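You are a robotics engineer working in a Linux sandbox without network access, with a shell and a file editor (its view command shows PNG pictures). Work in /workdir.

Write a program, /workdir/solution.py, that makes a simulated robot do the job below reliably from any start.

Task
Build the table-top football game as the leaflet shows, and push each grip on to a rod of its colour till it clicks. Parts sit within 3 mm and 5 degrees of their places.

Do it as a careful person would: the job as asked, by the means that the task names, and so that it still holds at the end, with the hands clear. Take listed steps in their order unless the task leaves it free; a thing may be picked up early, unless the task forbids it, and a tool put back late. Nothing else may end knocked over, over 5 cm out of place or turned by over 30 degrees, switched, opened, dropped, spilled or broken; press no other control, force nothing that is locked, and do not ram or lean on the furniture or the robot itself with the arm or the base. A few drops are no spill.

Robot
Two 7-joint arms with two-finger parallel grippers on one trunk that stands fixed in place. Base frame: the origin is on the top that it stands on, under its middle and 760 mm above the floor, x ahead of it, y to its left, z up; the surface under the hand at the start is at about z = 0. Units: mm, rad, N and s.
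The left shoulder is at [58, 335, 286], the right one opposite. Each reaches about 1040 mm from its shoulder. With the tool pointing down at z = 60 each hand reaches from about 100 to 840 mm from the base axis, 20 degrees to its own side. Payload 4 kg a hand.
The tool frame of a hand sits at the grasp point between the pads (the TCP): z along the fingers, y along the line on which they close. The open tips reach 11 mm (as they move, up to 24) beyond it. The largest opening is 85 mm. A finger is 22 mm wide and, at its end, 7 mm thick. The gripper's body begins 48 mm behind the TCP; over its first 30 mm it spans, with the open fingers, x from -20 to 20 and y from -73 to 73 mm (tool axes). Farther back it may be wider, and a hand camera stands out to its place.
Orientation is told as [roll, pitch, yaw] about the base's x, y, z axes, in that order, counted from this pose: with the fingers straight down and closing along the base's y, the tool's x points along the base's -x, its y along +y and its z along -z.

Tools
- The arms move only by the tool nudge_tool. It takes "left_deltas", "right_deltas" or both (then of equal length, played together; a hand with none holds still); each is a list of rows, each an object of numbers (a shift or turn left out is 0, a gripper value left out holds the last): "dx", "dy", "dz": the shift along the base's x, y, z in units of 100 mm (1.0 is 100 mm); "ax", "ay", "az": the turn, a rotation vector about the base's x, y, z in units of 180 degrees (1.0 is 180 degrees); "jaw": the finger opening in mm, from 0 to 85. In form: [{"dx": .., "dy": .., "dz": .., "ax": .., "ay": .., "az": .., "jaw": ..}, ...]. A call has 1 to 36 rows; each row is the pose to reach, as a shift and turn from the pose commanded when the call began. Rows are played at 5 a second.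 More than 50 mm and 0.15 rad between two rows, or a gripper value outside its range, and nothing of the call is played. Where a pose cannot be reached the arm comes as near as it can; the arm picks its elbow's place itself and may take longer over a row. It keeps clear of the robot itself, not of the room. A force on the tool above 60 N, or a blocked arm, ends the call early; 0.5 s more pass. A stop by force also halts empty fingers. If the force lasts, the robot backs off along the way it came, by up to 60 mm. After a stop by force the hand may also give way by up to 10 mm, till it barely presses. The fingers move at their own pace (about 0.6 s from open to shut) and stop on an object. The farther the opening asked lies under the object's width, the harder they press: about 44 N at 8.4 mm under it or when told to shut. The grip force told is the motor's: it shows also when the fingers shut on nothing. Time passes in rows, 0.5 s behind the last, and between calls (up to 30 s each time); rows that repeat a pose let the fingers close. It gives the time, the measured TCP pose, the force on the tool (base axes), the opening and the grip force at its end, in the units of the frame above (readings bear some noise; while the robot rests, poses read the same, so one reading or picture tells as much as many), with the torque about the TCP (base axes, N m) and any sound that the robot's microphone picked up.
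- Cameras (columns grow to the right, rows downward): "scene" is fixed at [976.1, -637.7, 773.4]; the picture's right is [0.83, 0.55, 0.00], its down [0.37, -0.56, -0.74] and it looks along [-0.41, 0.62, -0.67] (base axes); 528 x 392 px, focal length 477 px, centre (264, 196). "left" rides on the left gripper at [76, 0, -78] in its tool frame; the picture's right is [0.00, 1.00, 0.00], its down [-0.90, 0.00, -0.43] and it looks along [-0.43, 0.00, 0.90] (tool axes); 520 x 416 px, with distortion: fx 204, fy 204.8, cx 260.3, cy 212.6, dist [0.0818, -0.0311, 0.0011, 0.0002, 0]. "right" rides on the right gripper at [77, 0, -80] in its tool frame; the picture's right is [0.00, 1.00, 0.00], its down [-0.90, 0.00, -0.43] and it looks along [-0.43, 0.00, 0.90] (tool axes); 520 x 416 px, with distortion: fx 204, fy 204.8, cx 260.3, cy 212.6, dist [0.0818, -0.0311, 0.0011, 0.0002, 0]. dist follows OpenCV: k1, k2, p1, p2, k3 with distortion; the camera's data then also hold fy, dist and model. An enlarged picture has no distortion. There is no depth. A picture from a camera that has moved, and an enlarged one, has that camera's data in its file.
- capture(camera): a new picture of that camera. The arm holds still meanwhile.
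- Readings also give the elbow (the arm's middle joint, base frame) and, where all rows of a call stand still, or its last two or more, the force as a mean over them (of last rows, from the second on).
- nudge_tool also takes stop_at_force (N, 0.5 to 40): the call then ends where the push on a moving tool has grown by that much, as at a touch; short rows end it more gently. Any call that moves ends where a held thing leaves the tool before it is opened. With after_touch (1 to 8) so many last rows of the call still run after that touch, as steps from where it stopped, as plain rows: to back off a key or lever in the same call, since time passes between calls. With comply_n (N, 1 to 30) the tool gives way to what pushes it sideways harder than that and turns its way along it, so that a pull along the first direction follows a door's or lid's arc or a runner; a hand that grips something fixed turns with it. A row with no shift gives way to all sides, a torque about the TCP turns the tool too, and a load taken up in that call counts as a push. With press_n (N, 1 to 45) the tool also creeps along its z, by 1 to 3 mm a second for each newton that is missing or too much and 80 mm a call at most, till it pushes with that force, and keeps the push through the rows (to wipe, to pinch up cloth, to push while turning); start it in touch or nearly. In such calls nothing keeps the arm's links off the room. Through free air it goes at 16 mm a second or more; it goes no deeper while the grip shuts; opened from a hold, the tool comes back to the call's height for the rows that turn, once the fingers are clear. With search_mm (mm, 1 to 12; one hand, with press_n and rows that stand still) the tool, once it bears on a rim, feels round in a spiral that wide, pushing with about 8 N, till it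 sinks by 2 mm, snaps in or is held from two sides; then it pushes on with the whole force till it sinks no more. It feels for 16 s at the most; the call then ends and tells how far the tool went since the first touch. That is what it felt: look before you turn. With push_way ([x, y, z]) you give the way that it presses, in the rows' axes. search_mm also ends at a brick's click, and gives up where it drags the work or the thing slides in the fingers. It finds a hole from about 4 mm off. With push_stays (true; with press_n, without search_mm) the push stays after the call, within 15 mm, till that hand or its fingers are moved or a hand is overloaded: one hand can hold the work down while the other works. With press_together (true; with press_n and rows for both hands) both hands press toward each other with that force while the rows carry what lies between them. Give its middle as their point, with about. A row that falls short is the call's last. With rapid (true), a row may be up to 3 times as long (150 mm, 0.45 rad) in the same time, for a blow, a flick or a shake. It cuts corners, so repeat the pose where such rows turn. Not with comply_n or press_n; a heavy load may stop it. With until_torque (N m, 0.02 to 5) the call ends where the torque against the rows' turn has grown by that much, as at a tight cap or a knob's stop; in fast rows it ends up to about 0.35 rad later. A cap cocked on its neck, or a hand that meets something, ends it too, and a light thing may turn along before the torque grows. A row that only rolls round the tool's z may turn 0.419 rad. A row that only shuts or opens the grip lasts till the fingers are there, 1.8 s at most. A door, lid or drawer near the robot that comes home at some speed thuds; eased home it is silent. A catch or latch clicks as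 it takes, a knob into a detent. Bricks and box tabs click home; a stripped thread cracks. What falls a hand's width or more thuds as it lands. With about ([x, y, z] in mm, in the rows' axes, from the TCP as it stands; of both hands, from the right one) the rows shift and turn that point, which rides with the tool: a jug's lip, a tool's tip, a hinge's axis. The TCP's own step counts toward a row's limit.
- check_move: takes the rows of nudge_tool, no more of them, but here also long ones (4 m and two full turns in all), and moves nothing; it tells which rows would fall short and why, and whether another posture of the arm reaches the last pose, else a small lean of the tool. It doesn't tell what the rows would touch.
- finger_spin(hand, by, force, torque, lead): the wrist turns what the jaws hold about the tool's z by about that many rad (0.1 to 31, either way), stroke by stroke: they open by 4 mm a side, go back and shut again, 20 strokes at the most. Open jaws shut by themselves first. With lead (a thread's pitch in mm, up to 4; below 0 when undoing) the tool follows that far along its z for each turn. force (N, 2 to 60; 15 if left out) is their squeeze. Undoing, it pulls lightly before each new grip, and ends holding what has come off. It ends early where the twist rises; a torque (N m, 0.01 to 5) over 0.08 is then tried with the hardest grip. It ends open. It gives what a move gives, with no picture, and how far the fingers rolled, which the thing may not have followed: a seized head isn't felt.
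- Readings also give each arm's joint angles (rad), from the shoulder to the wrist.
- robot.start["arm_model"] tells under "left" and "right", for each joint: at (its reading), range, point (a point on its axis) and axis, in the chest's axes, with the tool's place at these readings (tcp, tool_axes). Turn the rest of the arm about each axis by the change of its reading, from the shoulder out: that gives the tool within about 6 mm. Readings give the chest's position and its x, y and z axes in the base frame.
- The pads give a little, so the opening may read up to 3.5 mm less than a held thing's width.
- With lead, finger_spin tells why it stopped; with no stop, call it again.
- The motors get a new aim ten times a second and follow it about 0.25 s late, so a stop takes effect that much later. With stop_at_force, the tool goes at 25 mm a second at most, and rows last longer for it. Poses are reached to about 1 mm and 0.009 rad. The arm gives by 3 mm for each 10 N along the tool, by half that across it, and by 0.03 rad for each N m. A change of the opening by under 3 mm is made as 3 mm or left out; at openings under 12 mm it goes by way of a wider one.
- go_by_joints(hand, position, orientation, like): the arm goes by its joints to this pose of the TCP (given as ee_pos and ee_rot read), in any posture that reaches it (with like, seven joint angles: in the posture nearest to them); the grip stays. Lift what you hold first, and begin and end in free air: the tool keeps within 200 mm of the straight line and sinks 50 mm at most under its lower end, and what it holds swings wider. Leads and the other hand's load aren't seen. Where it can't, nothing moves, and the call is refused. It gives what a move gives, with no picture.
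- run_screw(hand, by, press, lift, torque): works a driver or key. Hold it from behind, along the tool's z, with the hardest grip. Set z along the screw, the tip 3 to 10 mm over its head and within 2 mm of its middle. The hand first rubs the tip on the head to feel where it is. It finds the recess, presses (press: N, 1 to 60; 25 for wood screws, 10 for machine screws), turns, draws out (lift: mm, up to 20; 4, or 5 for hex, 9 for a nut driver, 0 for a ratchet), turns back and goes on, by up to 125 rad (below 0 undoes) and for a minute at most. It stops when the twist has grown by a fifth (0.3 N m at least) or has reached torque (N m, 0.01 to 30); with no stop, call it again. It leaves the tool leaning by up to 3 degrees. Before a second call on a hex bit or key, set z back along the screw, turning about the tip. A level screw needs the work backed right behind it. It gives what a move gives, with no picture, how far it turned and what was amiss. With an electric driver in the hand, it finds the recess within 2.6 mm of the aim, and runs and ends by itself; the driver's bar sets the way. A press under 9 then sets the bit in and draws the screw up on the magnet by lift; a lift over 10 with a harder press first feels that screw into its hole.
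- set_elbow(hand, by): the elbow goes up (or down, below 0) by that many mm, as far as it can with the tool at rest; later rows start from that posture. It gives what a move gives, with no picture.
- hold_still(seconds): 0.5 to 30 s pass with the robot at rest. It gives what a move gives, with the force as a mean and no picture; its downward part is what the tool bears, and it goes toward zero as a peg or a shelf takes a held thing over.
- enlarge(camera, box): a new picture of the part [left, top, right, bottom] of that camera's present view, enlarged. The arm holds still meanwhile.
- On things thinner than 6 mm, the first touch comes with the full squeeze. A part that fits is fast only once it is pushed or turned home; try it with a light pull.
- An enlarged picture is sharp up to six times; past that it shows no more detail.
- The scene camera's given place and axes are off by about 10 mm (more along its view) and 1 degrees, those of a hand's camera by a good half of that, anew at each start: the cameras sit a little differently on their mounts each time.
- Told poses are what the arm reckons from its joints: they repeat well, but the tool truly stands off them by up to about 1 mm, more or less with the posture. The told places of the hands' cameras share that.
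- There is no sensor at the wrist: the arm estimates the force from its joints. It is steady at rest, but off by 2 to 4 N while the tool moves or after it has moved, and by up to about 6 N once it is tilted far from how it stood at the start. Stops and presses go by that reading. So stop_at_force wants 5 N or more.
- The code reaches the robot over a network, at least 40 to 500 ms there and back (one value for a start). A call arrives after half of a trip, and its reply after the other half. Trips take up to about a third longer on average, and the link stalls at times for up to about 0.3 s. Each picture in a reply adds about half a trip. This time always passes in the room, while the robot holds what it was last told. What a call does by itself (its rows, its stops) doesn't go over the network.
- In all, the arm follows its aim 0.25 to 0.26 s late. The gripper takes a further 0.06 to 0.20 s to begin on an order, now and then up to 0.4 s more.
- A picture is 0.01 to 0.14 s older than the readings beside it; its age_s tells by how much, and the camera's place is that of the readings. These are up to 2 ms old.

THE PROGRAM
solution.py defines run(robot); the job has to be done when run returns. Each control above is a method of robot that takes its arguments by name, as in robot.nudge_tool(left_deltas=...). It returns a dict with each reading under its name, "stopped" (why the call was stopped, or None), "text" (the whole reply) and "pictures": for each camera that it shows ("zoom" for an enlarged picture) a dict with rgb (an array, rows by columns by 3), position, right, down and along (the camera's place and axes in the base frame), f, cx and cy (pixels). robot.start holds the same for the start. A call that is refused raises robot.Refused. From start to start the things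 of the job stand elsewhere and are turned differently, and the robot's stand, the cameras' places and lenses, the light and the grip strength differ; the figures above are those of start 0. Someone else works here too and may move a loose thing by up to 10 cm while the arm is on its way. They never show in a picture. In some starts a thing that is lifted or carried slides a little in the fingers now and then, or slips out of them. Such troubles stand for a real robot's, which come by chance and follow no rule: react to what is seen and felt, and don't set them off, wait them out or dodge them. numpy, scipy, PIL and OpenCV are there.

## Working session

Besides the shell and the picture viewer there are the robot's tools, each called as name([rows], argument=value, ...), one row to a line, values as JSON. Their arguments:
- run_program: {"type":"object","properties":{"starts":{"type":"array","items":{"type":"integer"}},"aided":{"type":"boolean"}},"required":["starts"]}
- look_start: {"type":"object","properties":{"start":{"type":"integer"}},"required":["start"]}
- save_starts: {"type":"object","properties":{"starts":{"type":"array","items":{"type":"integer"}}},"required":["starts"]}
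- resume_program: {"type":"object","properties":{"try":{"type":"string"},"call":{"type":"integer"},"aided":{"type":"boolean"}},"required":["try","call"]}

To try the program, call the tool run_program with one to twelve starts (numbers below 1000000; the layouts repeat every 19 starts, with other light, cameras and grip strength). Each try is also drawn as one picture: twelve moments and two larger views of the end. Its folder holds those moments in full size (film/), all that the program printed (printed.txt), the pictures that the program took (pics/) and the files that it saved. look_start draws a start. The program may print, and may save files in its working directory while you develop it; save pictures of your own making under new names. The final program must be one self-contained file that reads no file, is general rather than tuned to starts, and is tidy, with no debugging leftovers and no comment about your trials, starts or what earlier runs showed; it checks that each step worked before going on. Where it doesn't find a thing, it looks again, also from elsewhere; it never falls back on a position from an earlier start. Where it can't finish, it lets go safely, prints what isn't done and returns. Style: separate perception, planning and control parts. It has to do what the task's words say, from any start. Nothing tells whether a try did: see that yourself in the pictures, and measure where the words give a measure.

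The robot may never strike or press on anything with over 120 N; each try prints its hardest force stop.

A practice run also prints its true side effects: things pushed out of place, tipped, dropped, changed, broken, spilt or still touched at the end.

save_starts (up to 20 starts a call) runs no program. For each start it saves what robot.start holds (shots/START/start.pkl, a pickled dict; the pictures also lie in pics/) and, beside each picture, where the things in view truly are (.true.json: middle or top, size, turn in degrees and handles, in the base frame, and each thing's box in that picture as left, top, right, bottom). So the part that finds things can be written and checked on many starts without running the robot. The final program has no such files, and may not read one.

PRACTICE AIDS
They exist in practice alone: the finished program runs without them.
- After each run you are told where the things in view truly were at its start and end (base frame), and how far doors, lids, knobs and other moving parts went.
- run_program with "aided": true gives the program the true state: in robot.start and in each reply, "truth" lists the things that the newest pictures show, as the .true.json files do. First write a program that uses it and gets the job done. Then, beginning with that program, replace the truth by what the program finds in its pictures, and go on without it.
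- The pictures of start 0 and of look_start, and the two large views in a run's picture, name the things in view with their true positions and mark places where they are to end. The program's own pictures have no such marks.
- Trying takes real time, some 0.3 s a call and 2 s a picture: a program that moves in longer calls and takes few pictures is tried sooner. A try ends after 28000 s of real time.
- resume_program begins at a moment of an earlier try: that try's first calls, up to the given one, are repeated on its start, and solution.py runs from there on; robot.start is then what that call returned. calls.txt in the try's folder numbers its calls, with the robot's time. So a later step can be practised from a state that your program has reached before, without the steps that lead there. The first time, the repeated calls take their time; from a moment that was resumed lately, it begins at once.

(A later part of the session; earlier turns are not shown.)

```bash
cd /workdir; ls; wc -l src/*.py; cat build.sh; cat src/a_*.py src/b_*.py
```

```text
D0.npy
X1.npy
__pycache__
build.sh
dev_grip.py
dev_phys.py
dev_rec.py
dev_state.py
dev_survey.py
devlib.py
devtruth.py
exp.py
geo1.py
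geo2.py
geo3.py
geo4.py
geo5.py
kin0.py
lib0.py
mkstate.py
mont.py
mz.py
pics
runs
shots
solution.py
src
start0
t1.py
t_case.py
t_dbg.py
t_find.py
t_fit.py
t_goal.py
t_held.py
t_ik.py
t_map.py
t_mask.py
t_ov.py
t_plan.py
t_rod.py
t_shape.py
t_why.py
v
  123 src/a_geometry.py
  166 src/b_kit.py
   44 src/c_hand.py
   97 src/d_view.py
  161 src/e_fit.py
  180 src/e_gfind.py
   77 src/f_arm.py
   90 src/g_grasps.py
  165 src/h_planner.py
  125 src/h_tchooser.py
  172 src/i_control.py
 1400 total
#!/bin/bash
# build.sh [dev files...]
cd /workdir; cat src/[a-z]_*.py "$@" > solution.py; python3 -m py_compile solution.py && wc -l solution.py
"""Builds the table-top football game in the order of its leaflet.

Lengths are in mm, angles in rad unless a name says otherwise, and a pose is a 4 x 4 matrix.
The parts of this file: geometry, the kit, the hand, perception, planning, control, the job.
"""
import contextlib
import functools
import itertools
from collections import namedtuple

import cv2
import numpy as np
from scipy import ndimage
from scipy.optimize import least_squares
from scipy.spatial.transform import Rotation


class Trouble(Exception):
    """A step did not work; the text says why."""


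# ======================================================================================
# Geometry
# ======================================================================================

X, Y, Z = np.eye(3)


def pose(rotation=np.eye(3), position=(0, 0, 0)):
    matrix = np.eye(4)
    matrix[:3, :3], matrix[:3, 3] = rotation, position
    return matrix


def shift(x=0.0, y=0.0, z=0.0):
    return pose(position=(x, y, z))


def turn(axis, degrees):
    return pose(Rotation.from_rotvec(np.radians(degrees) * axis).as_matrix())


def inverse(matrix):
    return pose(matrix[:3, :3].T, -matrix[:3, :3].T @ matrix[:3, 3])


def apply(matrix, points):
    return np.asarray(points, float) @ matrix[:3, :3].T + matrix[:3, 3]


def from_vector(vector):
    """The pose of a shift and a rotation vector, six numbers in all."""
    return pose(Rotation.from_rotvec(vector[3:]).as_matrix(), vector[:3])


def to_vector(matrix):
    return np.r_[matrix[:3, 3], Rotation.from_matrix(matrix[:3, :3]).as_rotvec()]


def moved(matrix, offset):
    """The pose shifted along the base's axes."""
    return pose(position=offset) @ matrix


def apart(a, b):
    """The distance and the angle (degrees) between two poses."""
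    vector = to_vector(inverse(a) @ b)
    return np.linalg.norm(vector[:3]), np.degrees(np.linalg.norm(vector[3:]))


def between(a, b, share):
    return a @ from_vector(to_vector(inverse(a) @ b) * share)


def heading(vector):
    """The direction of a vector as seen from above, in degrees."""
    return np.degrees(np.arctan2(vector[1], vector[0]))


def unit(vectors):
    return vectors / np.maximum(np.linalg.norm(vectors, axis=-1, keepdims=True), 1e-9)


def corners(xs, ys, zs):
    return np.array(list(itertools.product(xs, ys, zs)), float)


def ring(radius, count=32):
    angles = np.arange(count) * 2 * np.pi / count
    return radius * np.c_[np.cos(angles), np.sin(angles)]


def lathed(*stations):
    """Points of a round body along x, from (x, radius) pairs."""
    return np.vstack([np.c_[np.full(32, x), ring(radius)] for x, radius in stations])


class Box(namedtuple("Box", "frame half")):
    """A box, given by the pose of its middle and half of its size."""

    @classmethod
    def spanning(cls, xs, ys, zs):
        low, high = np.sort([xs, ys, zs], axis=1).T
        return cls(pose(position=(low + high) / 2), (high - low) / 2)

    def placed(self, matrix):
        return Box(matrix @ self.frame, self.half)

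    def corners(self):
        return apply(self.frame, corners(*[(-h, h) for h in self.half]))

    def edge_points(self, spacing):
        """Points along the twelve edges."""
        axes = [np.linspace(-h, h, int(2 * h / spacing) + 2) for h in self.half]
        grid = corners(*axes)
        return apply(self.frame, grid[np.isclose(np.abs(grid), self.half).sum(1) >= 2])

    def distance(self, points):
        """How far points lie outside of the box; below 0 within it."""
        over = np.abs(apply(inverse(self.frame), points)) - self.half
        return np.linalg.norm(np.maximum(over, 0), axis=-1) + np.minimum(over.max(-1), 0)


# ======================================================================================
# The kit: the shapes of its parts, and where the leaflet puts them
# ======================================================================================

Solid = namedtuple("Solid", "colour points")  # a convex piece whose outline can be seen


class Kind:
    """One sort of thing, in its own axes: z is up, x is its long way."""

    def __init__(self, name, colour, boxes, solids=(), lines=(), rest=0.0, margin=1.5):
        self.name, self.colour, self.boxes = name, colour, boxes
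        self.rest, self.margin = rest, margin  # the origin's height at rest; the berth that the hands give it
        self.solids = solids or [Solid(colour, box.corners()) for box in boxes]
        self.lines = np.array(lines, float).reshape(-1, 2, 3)  # white lines: their two ends
        self.points = np.vstack([box.corners() for box in boxes])
        self.hull = Box.spanning(*zip(self.points.min(0), self.points.max(0)))
        self.size = 2 * self.hull.half


FLOOR_Z, WALL_Z, PIN_Z, ROD_Z = 12.1, 54.0, 82.0, 49.0
PIN_X, PIN_Y = 143.0, 80.0
GOAL_AREA_X = 123.2
ROD_TIP, ROD_TAIL, COLLAR_X = 125.0, -105.0, 59.5
GRIP_HALF, GRIP_RADIUS, GRIP_DEPTH = 20.0, 8.0, 18.5


def case_kind():
    """The case: x runs from the red end to the blue one, the origin is on the table."""
    lines = [((0, -72), (0, -27)), ((0, -20), (0, 20)), ((0, 27), (0, 72))]
    boxes = [Box.spanning((-150, 150), (-85, 85), (0, FLOOR_Z)), Box.spanning((-176, 176), (-36, 36), (0, FLOOR_Z))]
    for end in (-1, 1):
        arc = [(23.3 * end * np.cos(a), 23.3 * np.sin(a)) for a in np.linspace(-1.35, 1.35, 19)]
        lines += list(zip(arc, arc[1:])) + [((107.2 * end, -31), (107.2 * end, 31))]
        boxes.append(Box.spanning((-150, 150), (75 * end, 85 * end), (0, WALL_Z)))
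        for side in (-1, 1):
            lines.append(((110 * end, 33.7 * side), (136 * end, 33.7 * side)))
            boxes.append(Box.spanning((140 * end, 150 * end), (28 * side, 75 * side), (0, WALL_Z)))
            boxes.append(Box.spanning((-2.5, 2.5), (-2.5, 2.5), (WALL_Z, PIN_Z)).placed(shift(PIN_X * end, PIN_Y * side)))
    kind = Kind("case", "green", boxes, lines=np.pad(lines, ((0, 0), (0, 0), (0, 1)), constant_values=FLOOR_Z))
    kind.solids = []
    return kind


def goal_kind():
    """A goal: its mouth faces -x, and the two ribs of each side take the end wall between them."""
    height = (-20.5, 20.5)
    boxes = [Box.spanning((-16.9, 16.9), (-27.5, 27.5), height)]
    boxes += [Box.spanning(xs, (27 * side, 32 * side), height) for xs in ((-16.9, -13.4), (-2.6, 1.1)) for side in (-1, 1)]
    net = []  # the threads between the meshes of the roof and of the back
    for first, along in (((-8.0, 0, 20.4), 4.03 * X), ((16.9, 0, -15.1), 5.13 * Z)):
        for row, column in itertools.product(range(6), range(10)):
            mesh = first + row * along + 4.41 * (column - 4.5) * Y
            net += [(mesh + along / 2 - Y, mesh + along / 2 + Y)] * (row < 5)
            net += [(mesh + 2.205 * Y - unit(along), mesh + 2.205 * Y + unit(along))] * (column < 9)
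    return Kind("goal", "white", boxes, lines=net, rest=20.5)


def strip_kind(name, colour, length):
    """A side rail or an end bar, with a hole near each end."""
    box = Box.spanning((-length / 2, length / 2), (-8, 8), (-6, 6))
    holes = [Solid("hole", np.c_[ring(3.0) + (end * (length / 2 - 9), 0), np.full(32, 6)]) for end in (-1, 1)]
    return Kind(name, colour, [box], [Solid(colour, box.corners())] + holes, rest=6.0)


def rod_kind(name, colour, men):
    """A rod: the origin is midway between its collars, and the end that takes the grip is at +x."""
    boxes = [Box.spanning((ROD_TAIL, ROD_TIP), (-3, 3), (-3, 3))]
    solids = [Solid("steel", lathed((ROD_TAIL, 1.8), (ROD_TAIL + 1, 2.7), (ROD_TIP - 1, 2.7), (ROD_TIP, 1.8)))]
    for x in (-COLLAR_X, COLLAR_X):
        boxes.append(Box.spanning((x - 2.5, x + 2.5), (-6, 6), (-6, 6)))
        solids.append(Solid("black", lathed((x - 2.5, 6), (x + 2.5, 6))))
    for x in men:
        boxes.append(Box.spanning((x - 7, x + 7), (-6, 6), (-34, 16)))
        solids.append(Solid(colour, rounded((14, 12, 28), 3.8) + (x, 0, 2)))
        solids.append(Solid(colour, rounded((10, 8, 26), 1.5) + (x, 0, -21)))
    kind = Kind(name, colour, boxes, solids, rest=43.0)
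    kind.men = men
    return kind


def rounded(size, radius):
    """Points of a box with rounded edges."""
    ball = radius * unit(corners(*[(0, 0.5, 1)] * 3)[1:])
    return np.vstack([(np.array(size) / 2 - radius + ball) * signs for signs in corners(*[(-1, 1)] * 3)])


def grip_kind(colour):
    """A grip: its hole is at -x, and its other end is bevelled."""
    body = lathed((-GRIP_HALF, GRIP_RADIUS), (GRIP_HALF - 2, GRIP_RADIUS), (GRIP_HALF, GRIP_RADIUS - 2))
    box = Box.spanning((-GRIP_HALF, GRIP_HALF), *[(-GRIP_RADIUS, GRIP_RADIUS)] * 2)
    return Kind(colour + " grip", colour, [box], [Solid(colour, body)], rest=GRIP_RADIUS)


def leaflet_kind():
    """The leaflet on its stand: its lower edge is the y axis, and it leans back towards -x."""
    board = Box.spanning((-3, 0), (-210, 210), (0, 297)).placed(turn(Y, -27))
    foot = Box.spanning((-193, 0), (-210, 210), (0, 4))
    return Kind("leaflet", "white", [board, foot], [Solid("paper", board.corners())], margin=12)


CASE, GOAL, LEAFLET = case_kind(), goal_kind(), leaflet_kind()
HOLDER = Kind("rod holder", "brown", [Box.spanning(xs, (-88, 88), (0, top)) for xs, top in
                                      (((-85, 85), 6), ((-85, -75), 45), ((75, 85), 45))], margin=4)
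STAND = Kind("robot's stand", "white", [Box.spanning((-65, 65), (-65, 65), (0, 350))], margin=15)
RAIL = strip_kind("side rail", "brown", 304)
RED_BAR, BLUE_BAR = strip_kind("red end bar", "red", 178), strip_kind("blue end bar", "blue", 178)
RED_DEFENCE, RED_ATTACK = rod_kind("red defence rod", "red", (-28, 28)), rod_kind("red attack rod", "red", (-44, 0, 44))
BLUE_DEFENCE, BLUE_ATTACK = rod_kind("blue defence rod", "blue", (-28, 28)), rod_kind("blue attack rod", "blue", (-44, 0, 44))
RED_GRIP, BLUE_GRIP = grip_kind("red"), grip_kind("blue")
STRIPS = (RAIL, RED_BAR, BLUE_BAR)
RODS = (RED_DEFENCE, RED_ATTACK, BLUE_DEFENCE, BLUE_ATTACK)
GRIPS = (RED_GRIP, BLUE_GRIP)


class Thing:
    """A thing in the room, with what is believed of it."""

    def __init__(self, kind, where, base=None):
        self.kind, self.pose = kind, where
        self.base = base  # the thing that it has been fitted to

    def boxes(self):
        return [box.placed(self.pose) for box in self.kind.boxes]

    def points(self):
        return apply(self.pose, self.kind.points)


def boxes_of(things):
    return [box for thing in things for box in thing.boxes()]


class Table:
    """What is believed to be on the table."""

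    def __init__(self):
        self.things, self.case = [], None
        self.outline = None  # of an area that is known to be table top

    def loose(self, kind):
        return [thing for thing in self.things if thing.kind is kind and thing.base is None]

    def fitted(self, kind):
        return [thing for thing in self.things if thing.kind is kind and thing.base is not None]

    def besides(self, *left_out):
        return [thing for thing in self.things if thing not in left_out]

    def move(self, thing, where):
        """Gives a thing a new pose, along with all that is fitted to it."""
        for other in self.things:
            if other.base is thing:
                self.move(other, where @ inverse(thing.pose) @ other.pose)
        thing.pose = where

    @contextlib.contextmanager
    def supposing(self, things):
        """For a while, the table holds these things instead."""
        present, self.things = self.things, things
        try:
            yield
        finally:
            self.things = present
```

```bash
cd /workdir; cat src/c_*.py src/d_*.py src/e_fit.py
```

```text
# ======================================================================================
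# The hand: its shape in the tool's axes
# ======================================================================================

SIDES = ("left", "right")
TOOL_DOWN = turn(Y, 180)  # the pose from which the robot counts roll, pitch and yaw
CAMERA_MOUNT = shift(77.0, 0, -79.65) @ turn(Y, -25.5) @ turn(Z, 90)  # as the robot reckons it
FINGER_HALF, FULLY_OPEN = 11.0, 85


def tip_reach(opening):
    """How far the fingertips reach beyond the TCP; they swing back as they open."""
    return np.sqrt(57.15 ** 2 - (opening / 2 - 4.6) ** 2) - 32.85


def finger_boxes(opening):
    """The pad, its carrier and the knuckles of both fingers."""
    tip, boxes = tip_reach(opening), []
    for side in (-1, 1):
        for half, thick, front, back in ((FINGER_HALF, 7.2, 0, 38), (8, 14.2, 6, 38), (19.5, 31, 38, tip + 48)):
            boxes.append(Box.spanning((-half, half), (side * opening / 2, side * (opening / 2 + thick)), (tip - back, tip - front)))
    return boxes


def hand_solids(opening):
    """What the hand's own camera sees of it."""
    return [box.corners() for box in finger_boxes(opening) + [Box.spanning((-17, 17), (-70, 70), (-70, -48))]]


def hand_bulk(opening):
    """Spheres (x, y, z, radius) that cover the hand's palm, body and cameras."""
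    palm = [(0, share * min(43 + opening / 6, 52), -68, 21) for share in (-1, -0.5, 0, 0.5, 1)]
    body = [(0, 0, z, 41) for z in (-105, -135, -165)] + [(-42, 0, -100, 25)]
    return np.array(palm + body + [(82, 0, -98, 26)] + [(58, y, -152, 26) for y in (-28, 0, 28)], float)


@functools.lru_cache(maxsize=None)
def hand_spheres(opening):
    """Spheres that cover the hand, as centres and radii; the fingers' edges are points."""
    points = np.vstack([box.edge_points(spacing) for box, spacing in zip(finger_boxes(opening), (5, 6, 12) * 2)])
    spheres = np.vstack([np.c_[points, np.zeros(len(points))], hand_bulk(opening)])
    return spheres[:, :3], spheres[:, 3]


# ======================================================================================
# Perception
# ======================================================================================

WORKSPACE = (-100, 1100), (-900, 900)  # the part of the table that the hands can get to


class View:
    """One picture without distortion, and the camera that took it."""

    def __init__(self, picture, correction=np.eye(4)):
        axes = np.column_stack([picture["right"], picture["down"], picture["along"]])
        self.told = pose(Rotation.from_matrix(axes).as_matrix(), picture["position"])
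        self.camera = self.told @ correction
        self.focal, self.centre = picture["f"], np.array([picture["cx"], picture["cy"]]) - 0.5
        self.image = balanced(cv2.GaussianBlur(picture["rgb"].astype(np.float32), (0, 0), 0.7))
        self.hidden = np.zeros(self.image.shape[:2], bool)
        self._masks = {}

    def project(self, points):
        """Pixels of points, and how many pixels a millimetre spans there."""
        local = apply(inverse(self.camera), points)
        scale = self.focal / np.maximum(local[..., 2], 1.0)
        return local[..., :2] * scale[..., None] + self.centre, scale

    def on_level(self, pixels, z):
        """The points at height z that pixels show."""
        rays = np.c_[(np.atleast_2d(pixels) - self.centre) / self.focal, np.ones(len(np.atleast_2d(pixels)))]
        rays = rays @ self.camera[:3, :3].T
        return self.camera[:3, 3] + rays * ((z - self.camera[2, 3]) / np.minimum(rays[:, 2:], -0.05))

    def cover(self, solids, margin):
        """Which pixels convex solids (arrays of points) cover, with a margin in mm."""
        mask = np.zeros(self.hidden.shape, np.uint8)
        for points in solids:
            pixels, scale = self.project(points)
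            if np.median(scale) < self.focal / 10:
                hull = cv2.convexHull(np.clip(pixels, -2e4, 2e4).round().astype(np.int32))
                cv2.fillConvexPoly(mask, hull, 1)
                cv2.polylines(mask, [hull], True, 1, int(min(2 * margin * np.median(scale), 200)) + 1)
        return mask > 0

    def blocked(self, points, boxes, margin=1.5):
        """Which points lie behind one of the boxes."""
        behind = np.zeros(len(points), bool)
        for box in boxes:
            eye = apply(inverse(box.frame), self.camera[:3, 3])
            rays = apply(inverse(box.frame), points) - eye + 1e-9
            crossings = (np.multiply.outer([-1, 1], box.half + margin) - eye)[:, None] / rays
            enters, leaves = crossings.min(0).max(1), crossings.max(0).min(1)
            behind |= (0 < enters) & (enters < leaves) & (enters < 1 - 3 * margin / np.linalg.norm(rays, axis=1))
        return behind

    def mask(self, colour):
        """Which pixels have a colour."""
        if colour not in self._masks:
            self._masks[colour] = colour_mask(self.image, colour)
        return self._masks[colour]

    def read(self, layer, pixels, outside=0.0):
        """The values of a layer of this picture at pixels."""
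        grid = np.asarray(pixels, np.float32).reshape(len(pixels), -1, 2)
        values = cv2.remap(layer.astype(np.float32, copy=False), grid, None, cv2.INTER_LINEAR, borderValue=[outside] * 4)
        return values.reshape(np.shape(pixels)[:-1] + layer.shape[2:])


def tints(image):
    """How much redder than green, how much greener than blue, and how light each pixel is."""
    red, green, blue = np.log(image + 8).transpose(2, 0, 1)
    return red - green, green - blue, image.mean(2)


def balanced(image):
    """The picture in standard light, going by the wood of the table and the case."""
    warm, yellow, light = tints(image)
    wood = (np.abs(yellow - 0.45) < 0.25) & (np.abs(warm - 0.25) < 0.17) & (warm < yellow - 0.05) & (light > 60)
    if wood.mean() < 0.02:
        return image
    return image * (np.array([180, 142, 93]) / np.median(image[wood & (light >= np.median(light[wood]))], axis=0)).astype(np.float32)


def colour_mask(image, colour):
    warm, yellow, light = tints(image)
    rules = {
        "red": lambda: (warm - yellow > 0.36) & (warm > 0.42),
        "blue": lambda: (yellow < -0.12) & (warm + yellow < -0.3),
        "green": lambda: (warm < -0.15) & (yellow > 0.12),
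        "white": lambda: (warm + yellow < 0.42) & (np.abs(warm) < 0.22) & (yellow > -0.2) & (light > 85),
        "paper": lambda: rules["white"]() & (light > 135),
        "brown": lambda: (np.abs(warm - yellow - 0.25 * np.log(light / 138 + 0.01) - 0.35) < 0.35) & (warm > 0.2) & (light < 115),
        "black": lambda: (np.abs(warm + yellow) < 0.35) & (np.abs(warm) < 0.2) & (light < 85),
        "steel": lambda: (np.abs(warm + yellow) < 0.5) & (np.abs(warm) < 0.25) & (light > 45),
        "hole": lambda: light < 0.8 * ndimage.median_filter(light[::4, ::4], 25).repeat(4, 0).repeat(4, 1)[:len(light), :light.shape[1]],
    }
    return rules[colour]()


# ---- Fitting a known shape to a picture ------------------------------------------------

Fit = namedtuple("Fit", "pose information support seen")
Leeway = namedtuple("Leeway", "frame spread")  # how far a pose may be off, in the axes of a frame


def on_table(where):
    return Leeway(pose(position=where[:3, 3]), (60, 60, 0.8, 0.003, 0.003, 1))


def anywhere(where):
    return Leeway(pose(position=where[:3, 3]), (60, 60, 30, 0.3, 0.3, 1))


def near(where):
    return Leeway(pose(position=where[:3, 3]), (3, 3, 0.8, 0.003, 0.003, 0.015))


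def in_notches(where):
    return Leeway(where, (8, 0.4, 0.25, 0.3, 0.001, 0.003))


def in_fingers(tool, opening, slide):
    return Leeway(tool @ shift(z=tip_reach(opening) - 6), (slide, 0.8, slide, 0.015, slide / 50, 0.015))


def outline_samples(view, kind, where):
    """Points on the outlines of a thing's solids: the points, their outward normals, and colours."""
    hulls = []
    for solid in kind.solids:
        points = apply(where, solid.points)
        pixels = view.project(points)[0].astype(np.float32)
        order = cv2.convexHull(pixels, returnPoints=False)[:, 0]
        hulls.append((solid.colour, points[order], pixels[order]))
    samples = []
    for colour, points, pixels in hulls:
        ends, steps = np.roll(points, -1, 0), np.roll(pixels, -1, 0) - pixels
        lengths = np.linalg.norm(ends - points, axis=1) * np.minimum(view.project(points)[1], view.project(ends)[1])
        lengths = np.minimum(lengths, np.linalg.norm(steps, axis=1))
        marks = np.r_[0, np.cumsum(lengths)]
        along = np.arange(0.5, marks[-1], max(2.0 if colour == "hole" else 4.0, marks[-1] / 600))
        edge = np.searchsorted(marks, along) - 1
        spots = points[edge] + (ends - points)[edge] * ((along - marks[edge]) / lengths[edge])[:, None]
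        normals = unit(steps[edge] @ [[0, -1], [1, 0]])
        beyond = view.project(spots)[0] + 1.5 * normals
        free = np.ones(len(spots), bool)
        for other_colour, _, other in hulls:
            if other is not pixels and "hole" not in (colour, other_colour):
                free &= ~within(other, beyond)
        samples.append((spots[free], normals[free], colour))
    return samples


def within(hull, pixels):
    normals = (np.roll(hull, -1, 0) - hull) @ [[0, -1], [1, 0]]
    return (pixels @ normals.T < (hull * normals).sum(1)).all(1)


def line_samples(view, kind, where):
    """Points on the white lines that a thing shows, and the lines' normals in the picture."""
    lines = apply(where, kind.lines)
    counts = (np.linalg.norm(lines[:, 1] - lines[:, 0], axis=1) / 2.5).astype(int).clip(1)
    index = np.repeat(np.arange(len(lines)), counts)
    shares = np.concatenate([(np.arange(n) + 0.5) / n for n in counts])[:, None]
    points, ends = lines[index, 0] * (1 - shares) + lines[index, 1] * shares, view.project(lines)[0][index]
    shown = ~view.blocked(points, Thing(kind, where).boxes())
    return points[shown], unit((ends[shown, 1] - ends[shown, 0]) @ [[0, -1], [1, 0]])


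def measure_offsets(view, points, normals, colour, reach):
    """How far along each normal (pixels) the picture shows the edge or line; NaN where it shows none."""
    pixels, scale = view.project(points)
    limits = np.maximum(reach * scale, 2.5)[:, None]
    width = max(0.7 * np.median(scale), 0.8)
    steps = np.arange(-1, 1.001, 1 / np.ceil(2 * min(limits.max(), 90) + 8 * width + 8))
    steps *= (len(steps) - 1) / 4
    grid = pixels[:, None] + steps[:, None] * normals[:, None]
    if colour == "line":
        profile = view.read(view.image.min(2), grid)
        strength = -ndimage.gaussian_filter1d(profile, 2 * width, order=2) * (2 * width) ** 2
        merit = strength * (strength > 0.09 * profile) * (strength > 5)
    else:
        strength = np.linalg.norm(ndimage.gaussian_filter1d(np.sqrt(view.read(view.image, grid)), 1.6, axis=1, order=1), axis=2)
        coloured = view.read(view.mask(colour), grid)
        merit = strength * (strength > 0.06) * (np.roll(coloured, 4, 1) > 0.5) * (1 - 0.8 * np.roll(coloured, -5, 1))
    peak = (strength >= np.roll(strength, 1, 1)) & (strength > np.roll(strength, -1, 1)) & (np.abs(steps) <= limits)
    merit = merit * peak * (1 - 0.6 * (steps / limits) ** 2)
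    best, rows = merit.argmax(1).clip(1, len(steps) - 2), np.arange(len(points))
    before, here, after = (strength[rows, best + k] for k in (-1, 0, 1))
    offsets = steps[best] + 0.25 * (before - after) / np.minimum(before - 2 * here + after, -1e-9)
    return np.where(merit[rows, best] > 0, offsets, np.nan)


def fit(view, kind, start, leeway, cover=(), reaches=(5, 3, 1.5, 0.8, 0.6)):
    """The pose at which a thing's outlines and lines match the picture best.

    The boxes in cover hide what lies behind them. Of the result, support is the share of the outline
    that the picture bears out, and seen the share that is in view."""
    hidden = view.hidden.astype(np.float32)
    hidden[[0, 1, 2, -3, -2, -1]] = hidden[:, [0, 1, 2, -3, -2, -1]] = 1
    prior = np.diag(1 / np.square(leeway.spread))
    anchor, change = inverse(leeway.frame) @ start, np.zeros(6)
    where, information, support, seen = start, prior, 0.0, 0.0
    for reach in reaches:
        groups = outline_samples(view, kind, where)
        if len(kind.lines) and (not groups or reach < 2):
            groups.append((*line_samples(view, kind, where), "line"))
        total, found = sum(len(group[0]) for group in groups), []
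        for points, normals, colour in groups:
            shown = (view.read(hidden, view.project(points)[0], 1.0) < 0.1) & ~view.blocked(points, cover) if len(points) else []
            if np.any(shown):
                points, normals = points[shown], normals[shown]
                found.append((points, normals, measure_offsets(view, points, normals, colour, reach), np.full(len(points), colour)))
        if not found:
            break
        points, normals, offsets, colours = (np.concatenate(column) for column in zip(*found))
        seen, valid = len(points) / total, np.isfinite(offsets)
        if valid.sum() < 8:
            return Fit(where, prior, 0.0, seen)
        local, normals, on_line = apply(inverse(where), points[valid]), normals[valid], colours[valid] == "line"
        aims = view.project(points[valid])[0] + offsets[valid, None] * normals
        # Neighbouring points err alike, so that many of them count for a few only.
        shares = np.where(on_line, 80 / max(on_line.sum(), 80), 16 / max((~on_line).sum(), 32))
        errors = np.select([on_line, colours[valid] == "steel"], [0.06, 0.3], 0.15)
        for tolerance in reach * np.array([1.0, 0.6, 0.4, 0.3]):
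            points = apply(where, local)
            pixels, scale = view.project(points)
            misses = ((aims - pixels) * normals).sum(1)
            slopes = np.c_[normals, -(normals * (pixels - view.centre)).sum(1) / view.focal] * scale[:, None]
            slopes = slopes @ view.camera[:3, :3].T @ leeway.frame[:3, :3]
            slopes = np.c_[slopes, np.cross(apply(inverse(leeway.frame), points) - change[:3], slopes)]
            weights = shares / (0.3 ** 2 + (errors * scale) ** 2) / (1 + (misses / np.maximum(np.maximum(tolerance, 2 * errors) * scale, 0.5)) ** 2) ** 2
            information = slopes.T @ (slopes * weights[:, None]) + prior
            step = np.linalg.solve(information, slopes.T @ (weights * misses) - prior @ change)
            change = np.r_[change[:3] + step[:3], (Rotation.from_rotvec(step[3:]) * Rotation.from_rotvec(change[3:])).as_rotvec()]
            where = leeway.frame @ from_vector(change) @ anchor
        support = np.sum(np.abs(misses) < np.maximum(np.maximum(0.4, 2 * errors) * scale, 1.0)) / len(valid)
    return Fit(where, information, support, seen)


def solve_mount(views, fits):
    """How the camera truly sits on its mount, from views of the case that the hand took turned in several ways."""
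    arm_error = np.diag(np.square([0.25, 0.25, 0.25, 0.001, 0.001, 0.001]))
    whiten = [np.linalg.cholesky(np.linalg.inv(np.linalg.inv(found.information) + arm_error)).T for found in fits]
    seen = [inverse(view.camera) @ found.pose for view, found in zip(views, fits)]

    def case_of(unknown):
        return shift(*unknown[6:9]) @ turn(Z, unknown[9])

    def misses(unknown):
        case, rows = case_of(unknown), [unknown[:3] / 15, unknown[3:6] / 0.02, unknown[8:9] / 0.4]
        for view, local, weight in zip(views, seen, whiten):
            where = view.told @ from_vector(unknown[:6]) @ local
            rows.append(weight @ np.r_[where[:3, 3] - case[:3, 3], Rotation.from_matrix(where[:3, :3] @ case[:3, :3].T).as_rotvec()])
        return np.concatenate(rows)

    last = fits[-1].pose
    result = least_squares(misses, np.r_[np.zeros(6), last[:2, 3], 0, heading(last[:3, 0])], x_scale="jac")
    return from_vector(result.x[:6]), case_of(result.x), np.abs(result.fun).max()
```

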